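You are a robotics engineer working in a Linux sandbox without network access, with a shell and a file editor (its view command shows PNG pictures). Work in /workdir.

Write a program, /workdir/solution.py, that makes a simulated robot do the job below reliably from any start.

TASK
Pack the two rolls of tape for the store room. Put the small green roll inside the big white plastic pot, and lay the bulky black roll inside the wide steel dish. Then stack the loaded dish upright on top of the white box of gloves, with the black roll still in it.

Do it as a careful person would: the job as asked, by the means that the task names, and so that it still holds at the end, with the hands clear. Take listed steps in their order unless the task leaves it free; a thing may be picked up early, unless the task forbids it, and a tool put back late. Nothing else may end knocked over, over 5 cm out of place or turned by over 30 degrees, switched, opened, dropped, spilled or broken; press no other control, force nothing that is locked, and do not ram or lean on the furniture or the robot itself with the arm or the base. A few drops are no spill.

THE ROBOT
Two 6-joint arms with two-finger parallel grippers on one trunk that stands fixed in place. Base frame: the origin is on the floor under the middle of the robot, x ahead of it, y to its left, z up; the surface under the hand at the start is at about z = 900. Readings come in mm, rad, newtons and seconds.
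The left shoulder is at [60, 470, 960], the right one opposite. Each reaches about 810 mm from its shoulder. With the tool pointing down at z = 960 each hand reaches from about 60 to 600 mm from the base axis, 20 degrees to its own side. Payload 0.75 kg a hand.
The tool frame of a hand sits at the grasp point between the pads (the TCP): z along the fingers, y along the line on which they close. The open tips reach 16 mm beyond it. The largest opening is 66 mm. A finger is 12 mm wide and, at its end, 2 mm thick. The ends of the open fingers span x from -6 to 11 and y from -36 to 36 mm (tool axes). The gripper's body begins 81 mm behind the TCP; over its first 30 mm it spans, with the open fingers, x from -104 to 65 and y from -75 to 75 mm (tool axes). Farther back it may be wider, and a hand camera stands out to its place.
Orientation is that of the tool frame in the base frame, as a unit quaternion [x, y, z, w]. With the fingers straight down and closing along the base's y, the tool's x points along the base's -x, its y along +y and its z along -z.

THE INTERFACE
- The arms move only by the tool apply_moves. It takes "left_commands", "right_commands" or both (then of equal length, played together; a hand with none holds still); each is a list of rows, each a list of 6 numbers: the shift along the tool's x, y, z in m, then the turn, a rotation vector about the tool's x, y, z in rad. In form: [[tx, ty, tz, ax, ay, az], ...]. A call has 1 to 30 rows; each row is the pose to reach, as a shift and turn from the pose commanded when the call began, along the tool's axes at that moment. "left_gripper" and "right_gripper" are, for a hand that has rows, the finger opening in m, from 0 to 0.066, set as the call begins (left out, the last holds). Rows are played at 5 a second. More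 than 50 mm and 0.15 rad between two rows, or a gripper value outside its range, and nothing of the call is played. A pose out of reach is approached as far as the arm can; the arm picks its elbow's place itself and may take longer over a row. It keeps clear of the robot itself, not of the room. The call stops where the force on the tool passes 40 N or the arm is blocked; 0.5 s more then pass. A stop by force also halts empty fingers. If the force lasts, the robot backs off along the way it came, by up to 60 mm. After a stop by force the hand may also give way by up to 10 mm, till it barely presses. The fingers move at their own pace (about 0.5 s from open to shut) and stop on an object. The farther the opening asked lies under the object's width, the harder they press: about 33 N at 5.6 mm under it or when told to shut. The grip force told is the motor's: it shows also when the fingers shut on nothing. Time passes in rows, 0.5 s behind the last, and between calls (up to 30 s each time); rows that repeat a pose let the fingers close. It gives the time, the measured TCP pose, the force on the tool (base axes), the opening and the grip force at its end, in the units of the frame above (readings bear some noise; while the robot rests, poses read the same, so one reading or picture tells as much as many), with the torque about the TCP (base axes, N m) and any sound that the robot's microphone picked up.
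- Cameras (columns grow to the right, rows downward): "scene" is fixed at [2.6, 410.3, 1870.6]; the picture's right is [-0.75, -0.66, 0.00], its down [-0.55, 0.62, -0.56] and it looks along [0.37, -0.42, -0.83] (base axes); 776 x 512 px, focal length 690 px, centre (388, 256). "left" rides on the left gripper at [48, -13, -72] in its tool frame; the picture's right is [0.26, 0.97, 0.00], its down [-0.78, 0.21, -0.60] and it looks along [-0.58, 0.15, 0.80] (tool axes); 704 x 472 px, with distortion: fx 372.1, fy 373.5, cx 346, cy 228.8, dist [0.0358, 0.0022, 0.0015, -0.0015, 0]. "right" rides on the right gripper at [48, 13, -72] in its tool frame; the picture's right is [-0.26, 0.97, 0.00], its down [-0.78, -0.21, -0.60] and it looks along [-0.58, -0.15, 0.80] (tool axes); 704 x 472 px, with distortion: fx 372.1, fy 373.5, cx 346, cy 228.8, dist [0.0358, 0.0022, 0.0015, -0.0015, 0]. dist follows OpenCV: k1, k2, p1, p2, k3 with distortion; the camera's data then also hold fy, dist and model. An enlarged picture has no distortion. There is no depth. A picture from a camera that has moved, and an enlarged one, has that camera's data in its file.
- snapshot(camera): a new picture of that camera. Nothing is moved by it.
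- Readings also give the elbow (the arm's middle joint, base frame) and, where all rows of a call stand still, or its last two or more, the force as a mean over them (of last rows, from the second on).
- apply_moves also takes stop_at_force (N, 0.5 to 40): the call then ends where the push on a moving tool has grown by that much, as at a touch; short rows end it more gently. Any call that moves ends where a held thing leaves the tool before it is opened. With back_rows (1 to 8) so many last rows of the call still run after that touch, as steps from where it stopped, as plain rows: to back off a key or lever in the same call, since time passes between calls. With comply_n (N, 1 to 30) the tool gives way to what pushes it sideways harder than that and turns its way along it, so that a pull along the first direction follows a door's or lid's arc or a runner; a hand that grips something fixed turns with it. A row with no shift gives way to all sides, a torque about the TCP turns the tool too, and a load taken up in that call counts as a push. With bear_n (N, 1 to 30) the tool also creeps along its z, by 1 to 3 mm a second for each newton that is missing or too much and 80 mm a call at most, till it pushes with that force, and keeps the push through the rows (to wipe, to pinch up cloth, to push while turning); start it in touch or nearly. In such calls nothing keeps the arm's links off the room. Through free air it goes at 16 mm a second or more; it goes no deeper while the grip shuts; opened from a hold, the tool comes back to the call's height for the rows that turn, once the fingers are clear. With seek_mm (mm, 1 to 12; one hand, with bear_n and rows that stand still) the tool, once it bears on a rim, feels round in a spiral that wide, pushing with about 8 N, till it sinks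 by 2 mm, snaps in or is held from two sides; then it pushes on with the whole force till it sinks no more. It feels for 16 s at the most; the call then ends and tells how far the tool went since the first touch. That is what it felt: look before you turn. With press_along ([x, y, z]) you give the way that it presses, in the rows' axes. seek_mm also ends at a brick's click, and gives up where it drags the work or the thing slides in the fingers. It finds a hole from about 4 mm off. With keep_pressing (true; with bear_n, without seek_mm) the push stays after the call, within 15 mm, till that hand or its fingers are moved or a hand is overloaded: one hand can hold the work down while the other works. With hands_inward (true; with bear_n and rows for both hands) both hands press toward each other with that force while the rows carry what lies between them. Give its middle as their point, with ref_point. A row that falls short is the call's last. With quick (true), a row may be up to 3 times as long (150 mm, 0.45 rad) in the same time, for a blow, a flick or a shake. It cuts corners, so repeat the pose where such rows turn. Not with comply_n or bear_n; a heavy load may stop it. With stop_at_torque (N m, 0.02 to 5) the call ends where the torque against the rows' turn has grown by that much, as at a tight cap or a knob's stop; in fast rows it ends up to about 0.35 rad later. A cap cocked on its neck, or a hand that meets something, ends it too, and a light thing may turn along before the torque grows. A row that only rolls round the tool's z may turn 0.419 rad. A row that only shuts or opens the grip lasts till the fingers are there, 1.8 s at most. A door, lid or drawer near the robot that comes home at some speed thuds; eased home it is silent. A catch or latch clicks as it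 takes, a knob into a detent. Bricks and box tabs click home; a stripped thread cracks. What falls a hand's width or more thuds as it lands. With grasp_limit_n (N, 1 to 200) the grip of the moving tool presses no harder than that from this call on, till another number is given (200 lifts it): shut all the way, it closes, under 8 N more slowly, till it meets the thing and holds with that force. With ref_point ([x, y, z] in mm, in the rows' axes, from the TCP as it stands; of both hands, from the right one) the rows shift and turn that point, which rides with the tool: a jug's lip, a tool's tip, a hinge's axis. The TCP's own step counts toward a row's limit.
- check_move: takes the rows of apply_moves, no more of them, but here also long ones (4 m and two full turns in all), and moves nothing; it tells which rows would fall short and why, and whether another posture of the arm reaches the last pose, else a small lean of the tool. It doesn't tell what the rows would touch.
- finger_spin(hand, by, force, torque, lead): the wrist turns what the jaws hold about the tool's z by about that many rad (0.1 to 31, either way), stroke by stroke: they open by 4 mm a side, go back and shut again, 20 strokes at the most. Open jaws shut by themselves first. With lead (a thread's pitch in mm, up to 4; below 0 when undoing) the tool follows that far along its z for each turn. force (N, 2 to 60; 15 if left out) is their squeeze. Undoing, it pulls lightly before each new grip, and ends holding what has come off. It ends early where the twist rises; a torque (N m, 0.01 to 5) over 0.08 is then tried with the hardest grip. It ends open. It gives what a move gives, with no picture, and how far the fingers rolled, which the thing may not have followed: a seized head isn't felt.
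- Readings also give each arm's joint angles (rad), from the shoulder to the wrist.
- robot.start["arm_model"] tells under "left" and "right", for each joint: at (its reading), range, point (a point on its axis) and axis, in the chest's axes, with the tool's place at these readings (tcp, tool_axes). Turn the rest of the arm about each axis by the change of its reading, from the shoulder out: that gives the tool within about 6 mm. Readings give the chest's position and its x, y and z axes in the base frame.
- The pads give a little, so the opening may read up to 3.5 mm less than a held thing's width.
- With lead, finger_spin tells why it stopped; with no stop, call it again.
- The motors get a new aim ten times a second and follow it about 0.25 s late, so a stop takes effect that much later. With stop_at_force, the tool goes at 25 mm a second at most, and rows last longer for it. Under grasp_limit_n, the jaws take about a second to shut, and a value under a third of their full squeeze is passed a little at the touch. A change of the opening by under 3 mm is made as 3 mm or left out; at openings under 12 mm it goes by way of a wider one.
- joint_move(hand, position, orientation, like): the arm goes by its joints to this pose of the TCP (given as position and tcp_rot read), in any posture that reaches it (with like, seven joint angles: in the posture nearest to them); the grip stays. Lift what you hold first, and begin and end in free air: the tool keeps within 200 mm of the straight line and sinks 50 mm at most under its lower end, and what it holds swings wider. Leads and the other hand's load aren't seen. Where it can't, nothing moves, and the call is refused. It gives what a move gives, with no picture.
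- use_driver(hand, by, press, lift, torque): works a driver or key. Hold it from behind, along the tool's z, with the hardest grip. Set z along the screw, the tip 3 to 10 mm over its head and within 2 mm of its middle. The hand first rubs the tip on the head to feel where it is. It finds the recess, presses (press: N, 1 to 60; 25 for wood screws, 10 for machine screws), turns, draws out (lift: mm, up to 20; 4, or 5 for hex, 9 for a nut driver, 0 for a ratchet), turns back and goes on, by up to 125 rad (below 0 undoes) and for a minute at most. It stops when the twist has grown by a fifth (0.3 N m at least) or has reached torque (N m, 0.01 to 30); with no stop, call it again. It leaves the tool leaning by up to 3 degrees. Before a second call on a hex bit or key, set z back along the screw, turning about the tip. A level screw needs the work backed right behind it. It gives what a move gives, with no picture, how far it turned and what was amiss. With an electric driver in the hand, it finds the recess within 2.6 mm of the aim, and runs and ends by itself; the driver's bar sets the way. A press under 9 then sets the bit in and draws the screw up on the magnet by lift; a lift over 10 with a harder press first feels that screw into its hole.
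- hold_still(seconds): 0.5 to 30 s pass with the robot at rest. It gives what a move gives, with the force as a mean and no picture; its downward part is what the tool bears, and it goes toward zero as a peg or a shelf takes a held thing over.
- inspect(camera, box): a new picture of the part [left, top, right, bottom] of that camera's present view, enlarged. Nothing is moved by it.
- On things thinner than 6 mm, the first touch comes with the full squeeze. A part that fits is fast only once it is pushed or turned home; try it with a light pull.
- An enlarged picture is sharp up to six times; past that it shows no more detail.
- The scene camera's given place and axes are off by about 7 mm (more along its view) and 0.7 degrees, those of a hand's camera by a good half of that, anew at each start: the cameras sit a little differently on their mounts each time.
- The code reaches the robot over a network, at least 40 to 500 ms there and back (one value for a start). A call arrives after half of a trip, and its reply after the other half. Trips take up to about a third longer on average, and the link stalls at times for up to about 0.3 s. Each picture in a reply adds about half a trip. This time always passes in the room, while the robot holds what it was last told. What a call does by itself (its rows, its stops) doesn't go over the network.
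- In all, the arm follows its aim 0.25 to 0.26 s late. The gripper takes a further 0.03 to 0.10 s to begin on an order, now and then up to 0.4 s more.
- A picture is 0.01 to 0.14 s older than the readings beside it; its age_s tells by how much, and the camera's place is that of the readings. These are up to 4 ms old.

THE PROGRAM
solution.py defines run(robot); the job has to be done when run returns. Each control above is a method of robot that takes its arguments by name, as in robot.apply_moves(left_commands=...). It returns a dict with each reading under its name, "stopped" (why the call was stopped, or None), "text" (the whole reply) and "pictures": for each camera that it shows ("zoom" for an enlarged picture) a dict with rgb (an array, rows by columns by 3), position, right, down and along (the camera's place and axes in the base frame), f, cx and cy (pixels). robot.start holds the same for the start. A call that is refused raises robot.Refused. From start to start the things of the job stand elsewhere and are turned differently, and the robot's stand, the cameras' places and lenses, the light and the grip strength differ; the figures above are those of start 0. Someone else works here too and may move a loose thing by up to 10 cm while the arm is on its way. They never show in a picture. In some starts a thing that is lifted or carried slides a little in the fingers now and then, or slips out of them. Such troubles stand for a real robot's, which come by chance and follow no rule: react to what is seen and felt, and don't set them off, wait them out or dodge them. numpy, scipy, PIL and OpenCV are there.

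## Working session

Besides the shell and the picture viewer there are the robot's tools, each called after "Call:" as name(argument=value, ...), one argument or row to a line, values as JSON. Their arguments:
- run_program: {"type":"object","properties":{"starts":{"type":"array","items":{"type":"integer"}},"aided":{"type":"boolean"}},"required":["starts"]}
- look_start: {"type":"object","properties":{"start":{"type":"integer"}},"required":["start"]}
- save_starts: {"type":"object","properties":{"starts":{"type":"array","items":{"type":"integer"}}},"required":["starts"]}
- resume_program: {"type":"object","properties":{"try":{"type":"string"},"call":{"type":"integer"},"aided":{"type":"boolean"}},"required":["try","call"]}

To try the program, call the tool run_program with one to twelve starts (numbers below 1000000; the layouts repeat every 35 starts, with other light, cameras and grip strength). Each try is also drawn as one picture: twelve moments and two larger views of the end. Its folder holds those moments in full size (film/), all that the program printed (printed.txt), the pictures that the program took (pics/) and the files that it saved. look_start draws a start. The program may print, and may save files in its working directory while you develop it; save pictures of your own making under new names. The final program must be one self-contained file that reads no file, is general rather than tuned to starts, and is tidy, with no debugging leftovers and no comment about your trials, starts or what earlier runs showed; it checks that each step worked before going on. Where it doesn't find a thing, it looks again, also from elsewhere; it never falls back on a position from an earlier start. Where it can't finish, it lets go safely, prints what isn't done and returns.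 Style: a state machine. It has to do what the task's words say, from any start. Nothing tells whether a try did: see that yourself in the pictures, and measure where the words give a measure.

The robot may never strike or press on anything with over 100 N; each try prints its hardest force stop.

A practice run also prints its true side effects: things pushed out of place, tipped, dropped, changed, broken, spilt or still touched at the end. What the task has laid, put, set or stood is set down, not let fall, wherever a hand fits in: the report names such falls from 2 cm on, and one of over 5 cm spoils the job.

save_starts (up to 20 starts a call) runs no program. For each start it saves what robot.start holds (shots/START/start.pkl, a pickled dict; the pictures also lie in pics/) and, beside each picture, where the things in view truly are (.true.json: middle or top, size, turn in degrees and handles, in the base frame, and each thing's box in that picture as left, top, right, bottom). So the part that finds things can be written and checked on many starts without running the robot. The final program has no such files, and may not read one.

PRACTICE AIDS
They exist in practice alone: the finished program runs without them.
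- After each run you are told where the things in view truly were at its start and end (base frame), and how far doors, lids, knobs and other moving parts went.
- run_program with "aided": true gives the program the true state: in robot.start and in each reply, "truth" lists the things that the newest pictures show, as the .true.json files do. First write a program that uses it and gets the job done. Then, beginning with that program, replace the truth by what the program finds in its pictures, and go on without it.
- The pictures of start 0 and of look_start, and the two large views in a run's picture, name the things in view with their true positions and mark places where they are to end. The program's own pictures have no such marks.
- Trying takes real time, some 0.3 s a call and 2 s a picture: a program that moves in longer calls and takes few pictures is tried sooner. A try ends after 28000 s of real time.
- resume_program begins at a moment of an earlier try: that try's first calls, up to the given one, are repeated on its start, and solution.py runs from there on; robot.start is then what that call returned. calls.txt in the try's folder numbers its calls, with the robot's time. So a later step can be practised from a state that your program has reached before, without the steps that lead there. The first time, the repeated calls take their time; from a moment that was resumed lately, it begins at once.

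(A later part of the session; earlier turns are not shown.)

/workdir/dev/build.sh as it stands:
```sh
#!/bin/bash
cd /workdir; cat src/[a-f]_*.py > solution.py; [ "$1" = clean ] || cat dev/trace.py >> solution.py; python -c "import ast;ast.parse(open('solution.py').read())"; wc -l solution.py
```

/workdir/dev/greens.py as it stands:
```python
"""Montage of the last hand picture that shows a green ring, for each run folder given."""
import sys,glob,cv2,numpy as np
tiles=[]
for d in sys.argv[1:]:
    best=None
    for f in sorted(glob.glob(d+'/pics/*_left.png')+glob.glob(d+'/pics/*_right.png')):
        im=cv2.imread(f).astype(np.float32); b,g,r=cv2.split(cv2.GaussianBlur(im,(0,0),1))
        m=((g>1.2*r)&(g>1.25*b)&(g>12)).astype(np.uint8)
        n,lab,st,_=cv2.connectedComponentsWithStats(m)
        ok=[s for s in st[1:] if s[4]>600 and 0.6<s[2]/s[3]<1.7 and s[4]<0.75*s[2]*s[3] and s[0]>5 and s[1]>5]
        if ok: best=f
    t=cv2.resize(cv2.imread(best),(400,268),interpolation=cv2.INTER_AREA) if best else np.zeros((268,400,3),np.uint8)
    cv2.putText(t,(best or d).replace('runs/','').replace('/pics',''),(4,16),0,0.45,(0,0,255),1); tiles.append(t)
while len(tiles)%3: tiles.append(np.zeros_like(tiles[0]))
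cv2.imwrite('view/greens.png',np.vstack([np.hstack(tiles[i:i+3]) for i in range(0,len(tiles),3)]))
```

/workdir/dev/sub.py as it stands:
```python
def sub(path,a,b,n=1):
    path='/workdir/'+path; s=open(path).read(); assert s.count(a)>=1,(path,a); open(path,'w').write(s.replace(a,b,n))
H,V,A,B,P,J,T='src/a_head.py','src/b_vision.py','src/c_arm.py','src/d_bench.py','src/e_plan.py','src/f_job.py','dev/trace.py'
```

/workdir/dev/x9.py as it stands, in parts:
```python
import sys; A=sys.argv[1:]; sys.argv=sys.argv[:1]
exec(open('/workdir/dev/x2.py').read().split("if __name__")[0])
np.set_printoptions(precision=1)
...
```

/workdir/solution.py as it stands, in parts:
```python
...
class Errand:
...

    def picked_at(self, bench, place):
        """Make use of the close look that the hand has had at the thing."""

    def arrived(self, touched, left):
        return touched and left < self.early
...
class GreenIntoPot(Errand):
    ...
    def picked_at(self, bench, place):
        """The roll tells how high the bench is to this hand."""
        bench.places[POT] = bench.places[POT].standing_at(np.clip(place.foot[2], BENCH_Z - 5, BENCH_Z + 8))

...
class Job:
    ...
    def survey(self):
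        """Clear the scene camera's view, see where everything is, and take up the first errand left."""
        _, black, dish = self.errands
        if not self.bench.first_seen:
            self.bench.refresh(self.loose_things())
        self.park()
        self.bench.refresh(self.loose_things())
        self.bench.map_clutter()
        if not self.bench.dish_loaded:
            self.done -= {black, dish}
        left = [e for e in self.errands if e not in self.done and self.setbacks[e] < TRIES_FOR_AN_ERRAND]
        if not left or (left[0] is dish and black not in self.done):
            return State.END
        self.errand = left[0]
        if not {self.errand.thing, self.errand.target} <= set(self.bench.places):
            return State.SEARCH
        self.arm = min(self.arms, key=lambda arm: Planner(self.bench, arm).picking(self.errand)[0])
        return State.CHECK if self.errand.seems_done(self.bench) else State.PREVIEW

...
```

Call:
run_program(
  starts=[20023,20027,20071,20077,20081,20085,20086,20087,20113,20114],
)

```text
start 20023: the program ran to its end; ended at 287 s after 178 calls; force stops 0; side effects: none; picture: runs/053_start20023/film.png
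truly, at the start (base frame, mm): insulating tape middle [457.0, 373.0, 909.0], turned -62.0 degrees; waste water pot middle [303.0, 209.0, 965.0], turned -26.0 degrees; duct tape middle [304.0, -313.0, 924.0], turned -96.0 degrees; parts dish top [355.0, -65.0, 914.0], turned 42.0 degrees; steel parts dish middle [355.0, -65.0, 921.0], turned 42.0 degrees; box of nitrile gloves middle [540.0, 70.0, 933.0], turned -90.0 degrees; coarse filter middle [565.0, -455.0, 950.0], turned -99.0 degrees; beaker middle [550.0, 400.0, 947.0], turned -90.0 degrees; absolute filter middle [545.0, -360.0, 950.0], turned -86.0 degrees; salt pot middle [570.0, 510.0, 930.0], turned -90.0 degrees; weighing dish middle [530.0, 615.0, 912.0], turned -90.0 degrees; clogged filter middle [570.0, -270.0, 950.0], turned -77.0 degrees; memory card middle [530.0, -180.0, 902.0], turned -78.0 degrees
truly, at the end (base frame, mm): insulating tape middle [311.0, 199.0, 913.0], turned -89.0 degrees; waste water pot middle [304.0, 215.0, 965.0], turned -23.0 degrees; duct tape middle [526.0, 65.0, 1004.0], turned -74.0 degrees; parts dish top [526.0, 69.0, 980.0], turned 48.0 degrees; steel parts dish middle [526.0, 69.0, 987.0], turned 48.0 degrees; box of nitrile gloves middle [540.0, 70.0, 933.0], turned -90.0 degrees; coarse filter middle [565.0, -455.0, 950.0], turned -99.0 degrees; absolute filter middle [545.0, -360.0, 950.0], turned -86.0 degrees; weighing dish middle [530.0, 615.0, 912.0], turned -90.0 degrees; clogged filter middle [570.0, -270.0, 950.0], turned -77.0 degrees
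truly, parts that move: lab balance tare button slides from 0 (shut) to 2 (open) mm: -0 at the start, -0 to -0 on the way, -0 at the end; generator switch turns from -12 (shut) to 12 (open) degrees: -12 at the start, -12 to -12 on the way, -12 at the end; generator head turns from 0 (shut) to 100 (open) degrees: -0 at the start, -0 to -0 on the way, -0 at the end; top drawer slides from 0 (shut) to 475 (open) mm: 0 at the start, 0 to 0 on the way, 0 at the end; fan speed dial turns from -120 (shut) to 120 (open) degrees: -120 at the start, -120 to -120 on the way, -120 at the end; second drawer slides from 0 (shut) to 475 (open) mm: 0 at the start, 0 to 0 on the way, 0 at the end; fan switch turns from -12 (shut) to 12 (open) degrees: -12 at the start, -12 to -12 on the way, -12 at the end
While putting the green roll inside the pot: the green roll is no longer under the hand.
All done.

start 20027: the program ran to its end; ended at 327 s after 180 calls; force stops 0; side effects: none; picture: runs/053_start20027/film.png
truly, at the start (base frame, mm): insulating tape middle [408.0, 299.0, 909.0], turned 132.0 degrees; waste water pot middle [376.0, 159.0, 965.0], turned 154.0 degrees; duct tape middle [398.0, -273.0, 924.0], turned 166.0 degrees; steel parts dish middle [357.0, -79.0, 921.0], turned 34.0 degrees; box of nitrile gloves middle [540.0, 70.0, 933.0], turned -90.0 degrees; coarse filter middle [565.0, -455.0, 950.0], turned -99.0 degrees; beaker middle [550.0, 400.0, 947.0], turned -90.0 degrees; absolute filter middle [545.0, -360.0, 950.0], turned -86.0 degrees; salt pot middle [570.0, 510.0, 930.0], turned -90.0 degrees; weighing dish middle [530.0, 615.0, 912.0], turned -90.0 degrees; clogged filter middle [570.0, -270.0, 950.0], turned -77.0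 degrees; memory card middle [530.0, -180.0, 902.0], turned -78.0 degrees; flask of salt water middle [690.0, 390.0, 972.0], turned -90.0 degrees
truly, at the end (base frame, mm): waste water pot middle [376.0, 159.0, 965.0], turned 154.0 degrees; duct tape middle [534.0, 74.0, 1004.0], turned 159.0 degrees; parts dish top [532.0, 75.0, 980.0], turned 15.0 degrees; steel parts dish middle [532.0, 75.0, 987.0], turned 15.0 degrees; box of nitrile gloves middle [540.0, 70.0, 933.0], turned -90.0 degrees; beaker middle [550.0, 400.0, 947.0], turned -90.0 degrees; salt pot middle [570.0, 510.0, 930.0], turned -90.0 degrees; weighing dish middle [530.0, 615.0, 912.0], turned -90.0 degrees; flask of salt water middle [690.0, 390.0, 972.0], turned -90.0 degrees
truly, parts that move: generator switch turns from -12 (shut) to 12 (open) degrees: -12 at the start, -12 to -12 on the way, -12 at the end; generator head turns from 0 (shut) to 100 (open) degrees: -0 at the start, -0 to -0 on the way, -0 at the end; cleaner spray trigger turns from 0 (shut) to 20 (open) degrees: -0 at the start, -0 to -0 on the way, -0 at the end; fan speed dial turns from -120 (shut) to 120 (open) degrees: -120 at the start, -120 to -120 on the way, -120 at the end; fan switch turns from -12 (shut) to 12 (open) degrees: -12 at the start, -12 to -12 on the way, -12 at the end; top drawer slides from 0 (shut) to 475 (open) mm: 0 at the start, 0 to 0 on the way, 0 at the end; second drawer slides from 0 (shut) to 475 (open) mm: 0 at the start, 0 to 0 on the way, 0 at the end
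All done.

start 20071: the program ran to its end; ended at 271 s after 157 calls; force stops 0; side effects: none; picture: runs/053_start20071/film.png
truly, at the start (base frame, mm): insulating tape middle [464.0, 148.0, 909.0], turned -167.0 degrees; waste water pot middle [334.0, 199.0, 965.0], turned 114.0 degrees; duct tape middle [352.0, -282.0, 924.0], turned -91.0 degrees; parts dish top [361.0, -22.0, 914.0], turned -134.0 degrees; steel parts dish middle [361.0, -22.0, 921.0], turned -134.0 degrees; box of nitrile gloves middle [590.0, 20.0, 933.0], turned -90.0 degrees; absolute filter middle [595.0, -410.0, 950.0], turned -86.0 degrees; coarse filter middle [615.0, -505.0, 950.0], turned -99.0 degrees; weighing dish middle [580.0, 565.0, 912.0], turned -90.0 degrees; beaker middle [600.0, 350.0, 947.0], turned -90.0 degrees; salt pot middle [620.0, 460.0, 930.0], turned -90.0 degrees; clogged filter middle [620.0, -320.0, 950.0], turned -77.0 degrees; spare jar middle [480.0, 800.0, 939.0], turned -90.0 degrees; memory card middle [580.0, -230.0, 902.0], turned -78.0 degrees
truly, at the end (base frame, mm): waste water pot middle [334.0, 199.0, 965.0], turned 114.0 degrees; duct tape middle [582.0, 32.0, 1004.0], turned -76.0 degrees; steel parts dish middle [579.0, 34.0, 987.0], turned -150.0 degrees; box of nitrile gloves middle [590.0, 21.0, 933.0], turned -90.0 degrees; weighing dish middle [580.0, 565.0, 912.0], turned -90.0 degrees; beaker middle [600.0, 350.0, 947.0], turned -90.0 degrees; salt pot middle [620.0, 460.0, 930.0], turned -90.0 degrees; spare jar middle [480.0, 800.0, 939.0], turned -90.0 degrees
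truly, parts that move: generator switch turns from -12 (shut) to 12 (open) degrees: -12 at the start, -12 to -12 on the way, -12 at the end; cleaner spray trigger turns from 0 (shut) to 20 (open) degrees: -0 at the start, -0 to -0 on the way, -0 at the end; generator head turns from 0 (shut) to 100 (open) degrees: -0 at the start, -0 to -0 on the way, -0 at the end; top drawer slides from 0 (shut) to 475 (open) mm: 0 at the start, 0 to 0 on the way, 0 at the end; fan speed dial turns from -120 (shut) to 120 (open) degrees: -120 at the start, -120 to -120 on the way, -120 at the end; second drawer slides from 0 (shut) to 475 (open) mm: 0 at the start, 0 to 0 on the way, 0 at the end; fan switch turns from -12 (shut) to 12 (open) degrees: -12 at the start, -12 to -12 on the way, -12 at the end
All done.

start 20077: the program ran to its end; ended at 246 s after 148 calls; force stops 0; side effects: none; picture: runs/053_start20077/film.png
truly, at the start (base frame, mm): insulating tape middle [549.0, 310.0, 909.0], turned -9.0 degrees; waste water pot middle [417.0, 169.0, 965.0], turned 167.0 degrees; duct tape middle [438.0, -355.0, 924.0], turned 17.0 degrees; parts dish top [406.0, -19.0, 914.0], turned 111.0 degrees; steel parts dish middle [406.0, -19.0, 921.0], turned 111.0 degrees; box of nitrile gloves middle [590.0, 70.0, 933.0], turned -90.0 degrees; beaker middle [600.0, 400.0, 947.0], turned -90.0 degrees; absolute filter middle [595.0, -360.0, 950.0], turned -86.0 degrees; coarse filter middle [615.0, -455.0, 950.0], turned -99.0 degrees; salt pot middle [620.0, 510.0, 930.0], turned -90.0 degrees; weighing dish middle [580.0, 615.0, 912.0], turned -90.0 degrees; clogged filter middle [620.0, -270.0, 950.0], turned -77.0 degrees
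truly, at the end (base frame, mm): insulating tape middle [421.0, 182.0, 913.0], turned -23.0 degrees; waste water pot middle [417.0, 169.0, 965.0], turned 167.0 degrees; duct tape middle [596.0, 82.0, 1004.0], turned 59.0 degrees; steel parts dish middle [593.0, 80.0, 987.0], turned 126.0 degrees; box of nitrile gloves middle [590.0, 71.0, 933.0], turned -90.0 degrees; coarse filter middle [615.0, -455.0, 950.0], turned -99.0 degrees; absolute filter middle [595.0, -360.0, 950.0], turned -86.0 degrees; weighing dish middle [580.0, 615.0, 912.0], turned -90.0 degrees; clogged filter middle [620.0, -270.0, 950.0], turned -77.0 degrees
truly, parts that move: cleaner spray trigger turns from 0 (shut) to 20 (open) degrees: -0 at the start, -0 to -0 on the way, -0 at the end; generator switch turns from -12 (shut) to 12 (open) degrees: -12 at the start, -12 to -12 on the way, -12 at the end; generator head turns from 0 (shut) to 100 (open) degrees: -0 at the start, -0 to -0 on the way, -0 at the end; top drawer slides from 0 (shut) to 475 (open) mm: 0 at the start, 0 to 0 on the way, 0 at the end; fan speed dial turns from -120 (shut) to 120 (open) degrees: -120 at the start, -120 to -120 on the way, -120 at the end; fan switch turns from -12 (shut) to 12 (open) degrees: -12 at the start, -12 to -12 on the way, -12 at the end; second drawer slides from 0 (shut) to 475 (open) mm: 0 at the start, 0 to 0 on the way, 0 at the end
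All done.

start 20081: the program ran to its end; ended at 255 s after 148 calls; force stops 0; side effects: none; picture: runs/053_start20081/film.png
truly, at the start (base frame, mm): insulating tape middle [399.0, 147.0, 909.0], turned 138.0 degrees; waste water pot middle [385.0, 20.0, 965.0], turned 4.0 degrees; duct tape middle [379.0, -448.0, 924.0], turned 53.0 degrees; parts dish top [313.0, -179.0, 914.0], turned 133.0 degrees; steel parts dish middle [313.0, -179.0, 921.0], turned 133.0 degrees; box of nitrile gloves middle [552.0, -18.0, 933.0], turned -75.0 degrees; spare jar middle [430.0, 650.0, 939.0], turned -90.0 degrees; weighing dish middle [530.0, 415.0, 912.0], turned -90.0 degrees; salt pot middle [570.0, 310.0, 930.0], turned -90.0 degrees; stirring spoon middle [590.0, 560.0, 907.0], turned -83.0 degrees; lab oven heat dial middle [559.0, 725.0, 972.0], turned to 0.0 degrees (shut 0.0, open 270.0); ink pad middle [350.0, 800.0, 908.0], turned -90.0 degrees; beaker middle [550.0, 200.0, 947.0], turned -90.0 degrees; memory card middle [530.0, -380.0, 902.0], turned -78.0 degrees; rubber stamp middle [630.0, -240.0, 939.0], turned -90.0 degrees
truly, at the end (base frame, mm): insulating tape middle [399.0, 13.0, 913.0], turned -161.0 degrees; waste water pot middle [381.0, 22.0, 965.0], turned 4.0 degrees; duct tape middle [548.0, -40.0, 1004.0], turned 98.0 degrees; parts dish top [547.0, -42.0, 980.0], turned 134.0 degrees; steel parts dish middle [547.0, -42.0, 987.0], turned 134.0 degrees; box of nitrile gloves middle [552.0, -18.0, 933.0], turned -75.0 degrees; absolute filter middle [545.0, -560.0, 950.0], turned -86.0 degrees; clogged filter middle [570.0, -470.0, 950.0], turned -77.0 degrees; weighing dish middle [530.0, 415.0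, 912.0], turned -90.0 degrees; memory card middle [530.0, -380.0, 902.0], turned -78.0 degrees; coarse filter middle [565.0, -655.0, 950.0], turned -99.0 degrees; stirring spoon middle [590.0, 560.0, 907.0], turned -83.0 degrees; salt pot middle [570.0, 310.0, 930.0], turned -90.0 degrees; memory card middle [620.0, -365.0, 902.0], turned -107.0 degrees; beaker middle [550.0, 200.0, 947.0], turned -90.0 degrees; top drawer middle [477.0, -350.0, 777.0], slid to 0.0 (shut 0.0, open 475.0)
truly, parts that move: lab oven heat dial turns from 0 (shut) to 270 (open) degrees: 0 at the start, 0 to 0 on the way, 0 at the end; cleaner spray trigger turns from 0 (shut) to 20 (open) degrees: -0 at the start, -0 to -0 on the way, -0 at the end; generator switch turns from -12 (shut) to 12 (open) degrees: -12 at the start, -12 to -12 on the way, -12 at the end; lab balance tare button slides from 0 (shut) to 2 (open) mm: -0 at the start, -0 to -0 on the way, -0 at the end; top drawer slides from 0 (shut) to 475 (open) mm: 0 at the start, 0 to 0 on the way, 0 at the end; fan speed dial turns from -120 (shut) to 120 (open) degrees: -120 at the start, -120 to -120 on the way, -120 at the end; fan switch turns from -12 (shut) to 12 (open) degrees: -12 at the start, -12 to -12 on the way, -12 at the end; second drawer slides from 0 (shut) to 475 (open) mm: 0 at the start, 0 to 0 on the way, 0 at the end
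All done.

start 20085: the program ran to its end; ended at 272 s after 157 calls; force stops 0; side effects: none; picture: runs/053_start20085/film.png
truly, at the start (base frame, mm): insulating tape middle [388.0, 360.0, 909.0], turned 19.0 degrees; waste water pot middle [348.0, 199.0, 965.0], turned -126.0 degrees; duct tape middle [384.0, -182.0, 924.0], turned 131.0 degrees; parts dish top [390.0, 20.0, 914.0], turned -90.0 degrees; steel parts dish middle [390.0, 20.0, 921.0], turned -90.0 degrees; box of nitrile gloves middle [540.0, 120.0, 933.0], turned -90.0 degrees; coarse filter middle [565.0, -405.0, 950.0], turned -99.0 degrees; absolute filter middle [545.0, -310.0, 950.0], turned -86.0 degrees; clogged filter middle [570.0, -220.0, 950.0], turned -77.0 degrees
truly, at the end (base frame, mm): insulating tape middle [339.0, 190.0, 913.0], turned -7.0 degrees; waste water pot middle [349.0, 199.0, 965.0], turned -126.0 degrees; duct tape middle [537.0, 123.0, 1004.0], turned 111.0 degrees; parts dish top [535.0, 124.0, 980.0], turned -132.0 degrees; steel parts dish middle [535.0, 124.0, 987.0], turned -132.0 degrees; box of nitrile gloves middle [539.0, 120.0, 933.0], turned -90.0 degrees; coarse filter middle [565.0, -405.0, 950.0], turned -99.0 degrees; absolute filter middle [545.0, -310.0, 950.0], turned -86.0 degrees; clogged filter middle [570.0, -220.0, 950.0], turned -77.0 degrees
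truly, parts that move: generator switch turns from -12 (shut) to 12 (open) degrees: -12 at the start, -12 to -12 on the way, -12 at the end; generator head turns from 0 (shut) to 100 (open) degrees: -0 at the start, -0 to -0 on the way, -0 at the end; top drawer slides from 0 (shut) to 475 (open) mm: 0 at the start, 0 to 0 on the way, 0 at the end; fan switch turns from -12 (shut) to 12 (open) degrees: -12 at the start, -12 to -12 on the way, -12 at the end; fan speed dial turns from -120 (shut) to 120 (open) degrees: -120 at the start, -120 to -120 on the way, -120 at the end; second drawer slides from 0 (shut) to 475 (open) mm: 0 at the start, 0 to 0 on the way, 0 at the end; cleaner spray trigger turns from 0 (shut) to 20 (open) degrees: -0 at the start, -0 to -0 on the way, -0 at the end; lab balance tare button slides from 0 (shut) to 2 (open) mm: -0 at the start, -0 to -0 on the way, -0 at the end
All done.

start 20086: the program ran to its end; ended at 290 s after 156 calls; force stops 0; side effects: none; picture: runs/053_start20086/film.png
truly, at the start (base frame, mm): insulating tape middle [440.0, 314.0, 909.0], turned -29.0 degrees; waste water pot middle [276.0, 240.0, 965.0], turned -22.0 degrees; duct tape middle [369.0, -311.0, 924.0], turned 42.0 degrees; parts dish top [344.0, 28.0, 914.0], turned -104.0 degrees; steel parts dish middle [344.0, 28.0, 921.0], turned -104.0 degrees; box of nitrile gloves middle [568.0, 130.0, 933.0], turned -79.0 degrees; coarse filter middle [565.0, -455.0, 950.0], turned -99.0 degrees; absolute filter middle [545.0, -360.0, 950.0], turned -86.0 degrees; clogged filter middle [570.0, -270.0, 950.0], turned -77.0 degrees; beaker middle [550.0, 400.0, 947.0], turned -90.0 degrees
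truly, at the end (base frame, mm): waste water pot middle [276.0, 240.0, 965.0], turned -22.0 degrees; duct tape middle [562.0, 133.0, 1004.0], turned 62.0 degrees; parts dish top [559.0, 134.0, 980.0], turned -117.0 degrees; steel parts dish middle [559.0, 134.0, 987.0], turned -117.0 degrees; box of nitrile gloves middle [568.0, 130.0, 933.0], turned -79.0 degrees; beaker middle [550.0, 400.0, 947.0], turned -90.0 degrees; salt pot middle [570.0, 510.0, 930.0], turned -90.0 degrees; weighing dish middle [530.0, 615.0, 912.0], turned -90.0 degrees
truly, parts that move: cleaner spray trigger turns from 0 (shut) to 20 (open) degrees: -0 at the start, -0 to -0 on the way, -0 at the end; generator switch turns from -12 (shut) to 12 (open) degrees: -12 at the start, -12 to -12 on the way, -12 at the end; generator head turns from 0 (shut) to 100 (open) degrees: -0 at the start, -0 to -0 on the way, -0 at the end; top drawer slides from 0 (shut) to 475 (open) mm: 0 at the start, 0 to 0 on the way, 0 at the end; fan switch turns from -12 (shut) to 12 (open) degrees: -12 at the start, -12 to -12 on the way, -12 at the end; fan speed dial turns from -120 (shut) to 120 (open) degrees: -120 at the start, -120 to -120 on the way, -120 at the end; second drawer slides from 0 (shut) to 475 (open) mm: 0 at the start, 0 to 0 on the way, 0 at the end
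All done.

start 20087: the program ran to its end; ended at 260 s after 158 calls; force stops 0; side effects: none; picture: runs/053_start20087/film.png
truly, at the start (base frame, mm): insulating tape middle [515.0, 291.0, 909.0], turned 73.0 degrees; waste water pot middle [445.0, 140.0, 965.0], turned -71.0 degrees; duct tape middle [415.0, -318.0, 924.0], turned -78.0 degrees; parts dish top [426.0, -112.0, 914.0], turned -100.0 degrees; steel parts dish middle [426.0, -112.0, 921.0], turned -100.0 degrees; box of nitrile gloves middle [640.0, -30.0, 933.0], turned -90.0 degrees; absolute filter middle [645.0, -460.0, 950.0], turned -86.0 degrees; weighing dish middle [630.0, 515.0, 912.0], turned -90.0 degrees; coarse filter middle [665.0, -555.0, 950.0], turned -99.0 degrees; spare jar middle [530.0, 750.0, 939.0], turned -90.0 degrees; clogged filter middle [670.0, -370.0, 950.0], turned -77.0 degrees; salt pot middle [670.0, 410.0, 930.0], turned -90.0 degrees; beaker middle [650.0, 300.0, 947.0], turned -90.0 degrees
truly, at the end (base frame, mm): insulating tape middle [448.0, 122.0, 913.0], turned 24.0 degrees; waste water pot middle [445.0, 140.0, 965.0], turned -71.0 degrees; duct tape middle [634.0, -44.0, 1004.0], turned -92.0 degrees; steel parts dish middle [631.0, -42.0, 987.0], turned -128.0 degrees; box of nitrile gloves middle [638.0, -31.0, 933.0], turned -90.0 degrees; weighing dish middle [630.0, 515.0, 912.0], turned -90.0 degrees; spare jar middle [530.0, 750.0, 939.0], turned -90.0 degrees; salt pot middle [670.0, 410.0, 930.0], turned -90.0 degrees
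truly, parts that move: cleaner spray trigger turns from 0 (shut) to 20 (open) degrees: -0 at the start, -0 to -0 on the way, -0 at the end; lab balance tare button slides from 0 (shut) to 2 (open) mm: -0 at the start, -0 to -0 on the way, -0 at the end; generator switch turns from -12 (shut) to 12 (open) degrees: -12 at the start, -12 to -12 on the way, -12 at the end; top drawer slides from 0 (shut) to 475 (open) mm: 0 at the start, 0 to 0 on the way, 0 at the end; fan switch turns from -12 (shut) to 12 (open) degrees: -12 at the start, -12 to -12 on the way, -12 at the end; fan speed dial turns from -120 (shut) to 120 (open) degrees: -120 at the start, -120 to -120 on the way, -120 at the end; second drawer slides from 0 (shut) to 475 (open) mm: 0 at the start, 0 to 0 on the way, 0 at the end; generator head turns from 0 (shut) to 100 (open) degrees: -0 at the start, -0 to -0 on the way, -0 at the end
All done.

start 20113: the program ran to its end; ended at 254 s after 151 calls; force stops 0; side effects: none; picture: runs/053_start20113/film.png
truly, at the start (base frame, mm): insulating tape middle [549.0, 147.0, 909.0], turned 35.0 degrees; waste water pot middle [353.0, 157.0, 965.0], turned -55.0 degrees; duct tape middle [332.0, -366.0, 924.0], turned 169.0 degrees; parts dish top [362.0, -165.0, 914.0], turned 42.0 degrees; steel parts dish middle [362.0, -165.0, 921.0], turned 42.0 degrees; box of nitrile gloves middle [540.0, -30.0, 933.0], turned -90.0 degrees; absolute filter middle [545.0, -460.0, 950.0], turned -86.0 degrees; weighing dish middle [530.0, 515.0, 912.0], turned -90.0 degrees; coarse filter middle [565.0, -555.0, 950.0], turned -99.0 degrees; clogged filter middle [570.0, -370.0, 950.0], turned -77.0 degrees; salt pot middle [570.0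, 410.0, 930.0], turned -90.0 degrees; beaker middle [550.0, 300.0, 947.0], turned -90.0 degrees; spare jar middle [430.0, 750.0, 939.0], turned -90.0 degrees; memory card middle [530.0, -280.0, 902.0], turned -78.0 degrees; stirring spoon middle [590.0, 660.0, 907.0], turned -83.0 degrees
truly, at the end (base frame, mm): insulating tape middle [366.0, 162.0, 913.0], turned 13.0 degrees; waste water pot middle [347.0, 155.0, 965.0], turned -58.0 degrees; duct tape middle [539.0, -38.0, 1004.0], turned -163.0 degrees; parts dish top [536.0, -36.0, 980.0], turned 40.0 degrees; steel parts dish middle [536.0, -36.0, 987.0], turned 40.0 degrees; box of nitrile gloves middle [540.0, -30.0, 933.0], turned -90.0 degrees; weighing dish middle [530.0, 515.0, 912.0], turned -90.0 degrees; salt pot middle [570.0, 410.0, 930.0], turned -90.0 degrees; beaker middle [550.0, 300.0, 947.0], turned -90.0 degrees; spare jar middle [430.0, 750.0, 939.0], turned -90.0 degrees; coarse filter middle [565.0, -555.0, 950.0], turned -99.0 degrees; absolute filter middle [545.0, -460.0, 950.0], turned -86.0 degrees; stirring spoon middle [590.0, 660.0, 907.0], turned -83.0 degrees
truly, parts that move: cleaner spray trigger turns from 0 (shut) to 20 (open) degrees: -0 at the start, -0 to -0 on the way, -0 at the end; generator switch turns from -12 (shut) to 12 (open) degrees: -12 at the start, -12 to -12 on the way, -12 at the end; generator head turns from 0 (shut) to 100 (open) degrees: -0 at the start, -0 to -0 on the way, -0 at the end; top drawer slides from 0 (shut) to 475 (open) mm: 0 at the start, 0 to 0 on the way, 0 at the end; fan speed dial turns from -120 (shut) to 120 (open) degrees: -120 at the start, -120 to -120 on the way, -120 at the end; second drawer slides from 0 (shut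) to 475 (open) mm: 0 at the start, 0 to 0 on the way, 0 at the end; fan switch turns from -12 (shut) to 12 (open) degrees: -12 at the start, -12 to -12 on the way, -12 at the end
All done.

start 20114: the program ran to its end; ended at 240 s after 158 calls; force stops 0; side effects: none; picture: runs/053_start20114/film.png
truly, at the start (base frame, mm): insulating tape middle [564.0, 261.0, 909.0], turned 6.0 degrees; waste water pot middle [396.0, 244.0, 965.0], turned -143.0 degrees; duct tape middle [321.0, -255.0, 924.0], turned -8.0 degrees; parts dish top [411.0, -82.0, 914.0], turned 106.0 degrees; steel parts dish middle [411.0, -82.0, 921.0], turned 106.0 degrees; box of nitrile gloves middle [590.0, 20.0, 933.0], turned -90.0 degrees; absolute filter middle [595.0, -410.0, 950.0], turned -86.0 degrees; coarse filter middle [615.0, -505.0, 950.0], turned -99.0 degrees; weighing dish middle [580.0, 565.0, 912.0], turned -90.0 degrees; beaker middle [600.0, 350.0, 947.0], turned -90.0 degrees; salt pot middle [620.0, 460.0, 930.0], turned -90.0 degrees; clogged filter middle [620.0, -320.0, 950.0], turned -77.0 degrees; spare jar middle [480.0, 800.0, 939.0], turned -90.0 degrees; memory card middle [580.0, -230.0, 902.0], turned -78.0 degrees
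truly, at the end (base frame, mm): waste water pot middle [395.0, 245.0, 965.0], turned -143.0 degrees; duct tape middle [584.0, 40.0, 1004.0], turned 15.0 degrees; parts dish top [580.0, 37.0, 980.0], turned 122.0 degrees; steel parts dish middle [580.0, 37.0, 987.0], turned 122.0 degrees; box of nitrile gloves middle [589.0, 21.0, 933.0], turned -90.0 degrees; absolute filter middle [595.0, -410.0, 950.0], turned -86.0 degrees; coarse filter middle [615.0, -505.0, 950.0], turned -99.0 degrees; clogged filter middle [620.0, -320.0, 950.0], turned -77.0 degrees
truly, parts that move: generator switch turns from -12 (shut) to 12 (open) degrees: -12 at the start, -12 to -12 on the way, -12 at the end; generator head turns from 0 (shut) to 100 (open) degrees: -0 at the start, -0 to -0 on the way, -0 at the end; top drawer slides from 0 (shut) to 475 (open) mm: 0 at the start, 0 to 0 on the way, 0 at the end; fan switch turns from -12 (shut) to 12 (open) degrees: -12 at the start, -12 to -12 on the way, -12 at the end; fan speed dial turns from -120 (shut) to 120 (open) degrees: -120 at the start, -120 to -120 on the way, -120 at the end; second drawer slides from 0 (shut) to 475 (open) mm: 0 at the start, 0 to 0 on the way, 0 at the end
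All done.
```

```bash
cd /workdir && python dev/greens.py runs/053_start20027 runs/053_start20071 runs/053_start20086 runs/053_start20114; for d in runs/053_*; do echo $d; grep -A12 "PICK dish" $d/trace.txt | grep -E "feel|plan" | tail -2 | cut -c1-150;  grep -A3 "SET_DOWN dish" $d/trace.txt | grep feel | sed 's/.*\(.\{75\}\)$/      \1/'; done
```

```text
runs/053_start20023
   plan 1 Stance(azimuth=120, side=-1, pitch=0)
   feel False 957:-1.7/5 949:-1.7/5 938:-0.5/6 931:0.6/7 xy [-0.  -0.1]
      6:3.4/-3 1003:0.7/2 1000:-0.5/4 997:0.3/8 994:2.8/10 994:2.4/9 xy [1.  0.5]
runs/053_start20027
   plan 14 Stance(azimuth=120, side=-1, pitch=12)
   feel False 957:5.5/5 948:0.2/6 937:0.3/6 931:0.0/7 xy [-0.3 -0.2]
      03:-0.7/3 1000:-2.3/2 997:-0.0/3 994:1.4/6 991:4.1/7 991:4.0/6 xy [1.1 0.1]
runs/053_start20071
   plan 29 Stance(azimuth=120, side=-1, pitch=36)
   feel False 962:1.9/6 954:-0.5/5 943:0.2/7 936:1.5/7 xy [1.1 1.5]
      :6.2/0 1004:-0.4/4 1001:1.8/1 998:3.5/-1 995:4.0/8 995:3.4/9 xy [ 1.7 -0.2]
runs/053_start20077
   plan 34 Stance(azimuth=210, side=-1, pitch=-46)
   feel False 960:3.7/2 952:6.7/1 941:10.4/4 934:-0.8/5 xy [0.7 0.7]
      0:1.8/4 1007:0.1/2 1004:1.9/4 1001:1.3/9 998:4.3/8 998:3.9/6 xy [-0.4 -2.2]
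runs/053_start20081
   plan 22 Stance(azimuth=255, side=-1, pitch=-24)
   feel False 960:-0.5/6 951:0.5/8 940:0.0/7 934:0.4/8 xy [ 1.  -0.2]
      8/3 1004:0.6/5 1001:-1.8/10 998:1.1/11 995:3.9/11 995:3.8/12 xy [ 0.8 -0.5]
runs/053_start20085
   plan 6 Stance(azimuth=165, side=-1, pitch=0)
   feel False 957:-0.2/7 949:0.4/6 938:-0.1/4 932:-1.8/2 xy [-0.8 -0.1]
      7:1.3/-9 1004:0.9/2 1001:-1.2/3 998:0.7/8 995:3.0/11 995:2.9/7 xy [1.  0.1]
runs/053_start20086
   plan 2 Stance(azimuth=165, side=-1, pitch=0)
   feel False 958:4.9/6 950:-1.8/6 939:1.6/5 932:0.2/5 xy [ 0.5 -0.3]
      .9/-8 1006:2.8/2 1003:-0.3/3 1000:0.9/6 997:3.2/10 997:3.2/8 xy [ 0.6 -0.5]
runs/053_start20087
   plan 55 Stance(azimuth=195, side=1, pitch=-46)
   feel False 959:3.1/5 951:-0.3/6 939:0.1/6 933:1.2/9 xy [-0.1  0.8]
      .1/7 1004:2.4/8 1004:1.7/3 1001:4.4/10 1001:3.6/3 998:5.9/16 xy [-1.1  0.8]
runs/053_start20113
   plan 10 Stance(azimuth=195, side=-1, pitch=24)
   feel False 958:8.2/6 949:-0.3/5 938:-0.6/6 932:0.8/7 xy [-0.6  0.1]
      0.3/-12 1005:4.0/2 1002:0.5/-2 999:2.6/-2 996:4.0/9 996:3.0/13 xy [1.  0.9]
runs/053_start20114
   plan 26 Stance(azimuth=180, side=1, pitch=36)
   feel False 962:-2.4/5 954:-0.1/6 943:0.4/4 937:0.1/5 xy [-0.1 -0.2]
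      .2/-1 1005:4.3/6 1005:-1.4/7 1002:1.1/1 999:3.7/4 996:6.6/12 xy [ 0.2 -1.3]
```

View /workdir/view/greens.png

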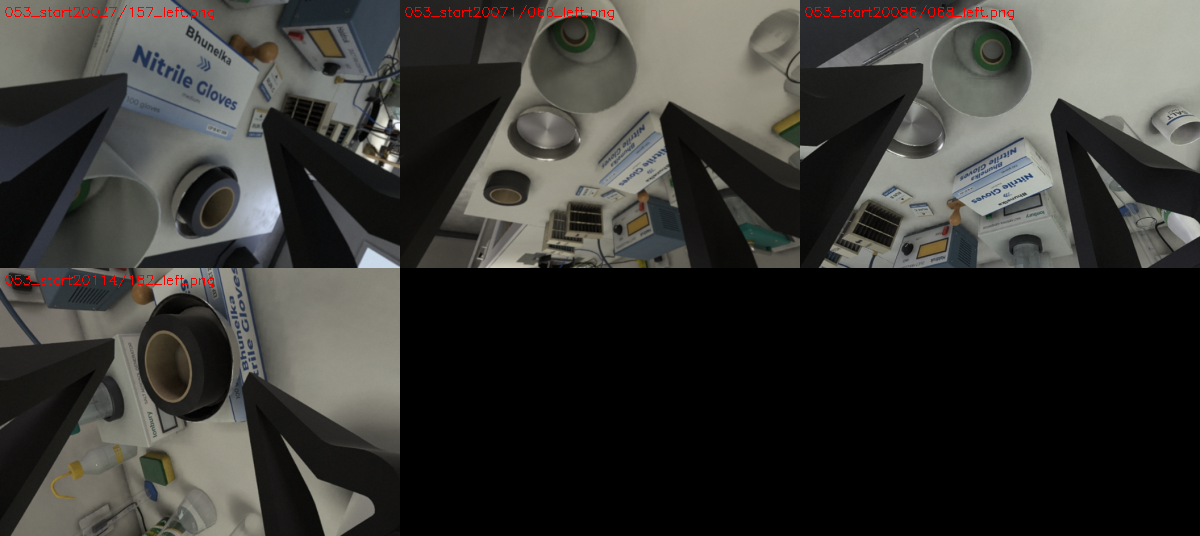

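```bash
cd /workdir && cat > /tmp/e2.py <<'EOF'
import sys; sys.path.insert(0,'/workdir/dev')
from sub import *
sub(P,'''    def picked_at(self, bench, place):
        bench.packed = False

''','')
sub(J,'''            self.done -= {black, dish}
''','''            self.done -= {black, dish}
            self.bench.packed = False
''')
EOF
python /tmp/e2.py
cat > dev/greens.py <<'EOF'
"""Montage of the first hand picture after the green roll was last seen in the hand, for each run folder given."""
import sys,glob,cv2,numpy as np
tiles=[]
for d in sys.argv[1:]:
    fs=sorted(glob.glob(d+'/pics/*_left.png')+glob.glob(d+'/pics/*_right.png')); best=None
    for i,f in enumerate(fs[:-1]):
        im=cv2.imread(f).astype(np.float32); b,g,r=cv2.split(cv2.GaussianBlur(im,(0,0),1))
        if ((g>1.2*r)&(g>1.25*b)&(g>12))[20:330,200:600].sum()>11000: best=fs[i+1]
    t=cv2.resize(cv2.imread(best),(300,201),interpolation=cv2.INTER_AREA) if best else np.zeros((201,300,3),np.uint8)
    cv2.putText(t,(best or d).replace('runs/','').replace('/pics',''),(4,14),0,0.42,(0,0,255),1); tiles.append(t)
while len(tiles)%4: tiles.append(np.zeros_like(tiles[0]))
cv2.imwrite('view/greens.png',np.vstack([np.hstack(tiles[i:i+4]) for i in range(0,len(tiles),4)]))
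EOF
python dev/greens.py runs/053_start20114 runs/053_start20027 runs/053_start20071 runs/053_start20086
dev/build.sh clean
cat > dev/unused.py <<'EOF'
import ast,re,collections
s=open('/workdir/solution.py').read(); t=ast.parse(s)
defs=set()
for n in ast.walk(t):
    if isinstance(n,(ast.FunctionDef,ast.ClassDef)): defs.add(n.name)
    if isinstance(n,(ast.Import,ast.ImportFrom)): defs|={a.asname or a.name for a in n.names}
    if isinstance(n,ast.Name) and isinstance(n.ctx,ast.Store): defs.add(n.id)
    if isinstance(n,ast.Attribute) and isinstance(n.ctx,ast.Store): defs.add(n.attr)
loads=collections.Counter([n.id for n in ast.walk(t) if isinstance(n,ast.Name) and isinstance(n.ctx,ast.Load)]+[n.attr for n in ast.walk(t) if isinstance(n,ast.Attribute) and isinstance(n.ctx,ast.Load)])
print('never loaded:',sorted(d for d in defs if not loads[d]))
for f in ast.walk(t):
    if isinstance(f,ast.FunctionDef):
        st={n.id for n in ast.walk(f) if isinstance(n,ast.Name) and isinstance(n.ctx,ast.Store)}
        ld={n.id for n in ast.walk(f) if isinstance(n,ast.Name) and isinstance(n.ctx,ast.Load)}
        if st-ld-{'_'}: print(f.name,'unused locals',st-ld-{'_'})
        a={x.arg for x in f.args.args}-ld-{'self'}
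        if a: print(f.name,'unused args',a)
import builtins
args={x.arg for n in ast.walk(t) if isinstance(n,ast.arguments) for x in n.args+n.kwonlyargs+[v for v in (n.vararg,n.kwarg) if v]}|{n.name for n in ast.walk(t) if isinstance(n,ast.ExceptHandler)}
print('undefined:',{n.id for n in ast.walk(t) if isinstance(n,ast.Name) and isinstance(n.ctx,ast.Load)}-defs-args-set(dir(builtins)))
EOF
python dev/unused.py; awk 'length>120' solution.py; grep -n -i "start\b\|trial\|earlier\|debug\|open(" solution.py | cut -c1-140
```

```text
2021 solution.py
never loaded: ['_', '__init__', 'abandon', 'carry', 'check', 'finish', 'pick', 'preview', 'put_back', 'recover', 'set_down']
patches unused args {'eye'}
patches unused args {'eye'}
patches unused args {'eye'}
patches unused args {'eye'}
pose unused args {'arm'}
drawback unused args {'arm', 'stance', 'target'}
way_out unused args {'target'}
picked_at unused args {'bench', 'place'}
arrived unused args {'touched'}
delivered unused args {'bench'}
seems_done unused args {'bench'}
picked_at unused args {'place'}
spots unused args {'origin'}
undefined: set()
299:        return [np.vstack([radius * heading(start + np.array([0, 15, 30])) + height * UP for radius, height in corners])
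300:                for start in range(0, 360, 30)]
469:def refine(view, shape, start, height_play, tilt_play, reach=5.0):
470:    """Fit the thing's edges to the picture; height and tilt are held near the start by their play."""
471:    pivot = start.at(shape.height)
472:    base = start.rotation
477:        return Place(pivot + x[:3] - shape.height * up, up, start.turn + x[5])
497:            trial = place_of(x)
498:            return ((view.project(trial.rotation.apply(points) + trial.foot) - targets) * normals).sum(axis=1)
710:        self.readings = robot.start
728:        start = link.robot.start
729:        model = start["arm_model"][name]
731:        self.shoulder = shoulder + start["chest position"]
735:        self.camera.calibrate(start["pictures"][name])
821:            trial = Pose(pose.position, self.leaned(pose.rotation, pose.position, lean))
822:            slack = self.slack(trial, most_roll=np.inf)
824:                best, most = trial, slack
944:        self.scene = View(link.robot.start["pictures"]["scene"])
1516:        start, points = self.arm.pose, np.vstack([hand_points(errand.grip.wall), load])
1518:        middle = self.arm.between(start, goal, 2, errand.may_lean)[0]
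1519:        aside = np.cross(UP, heading(bearing(goal.position - start.position)))
1526:            height = max(start.position[2], goal.position[2]) + rise
1530:            waypoints = [reachable(p.raised_to(height)) for p in (start, middle.moved(detour * aside), goal)]
1532:            poses = [p for a, b in zip([start] + waypoints, waypoints)
```

View /workdir/view/greens.png

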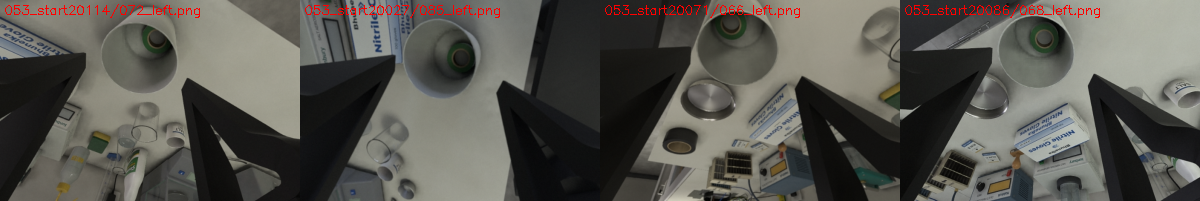

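```bash
cd /workdir && dev/build.sh && rm -rf dev/src_054 && cp -r src dev/src_054
```

```text
2118 solution.py
```

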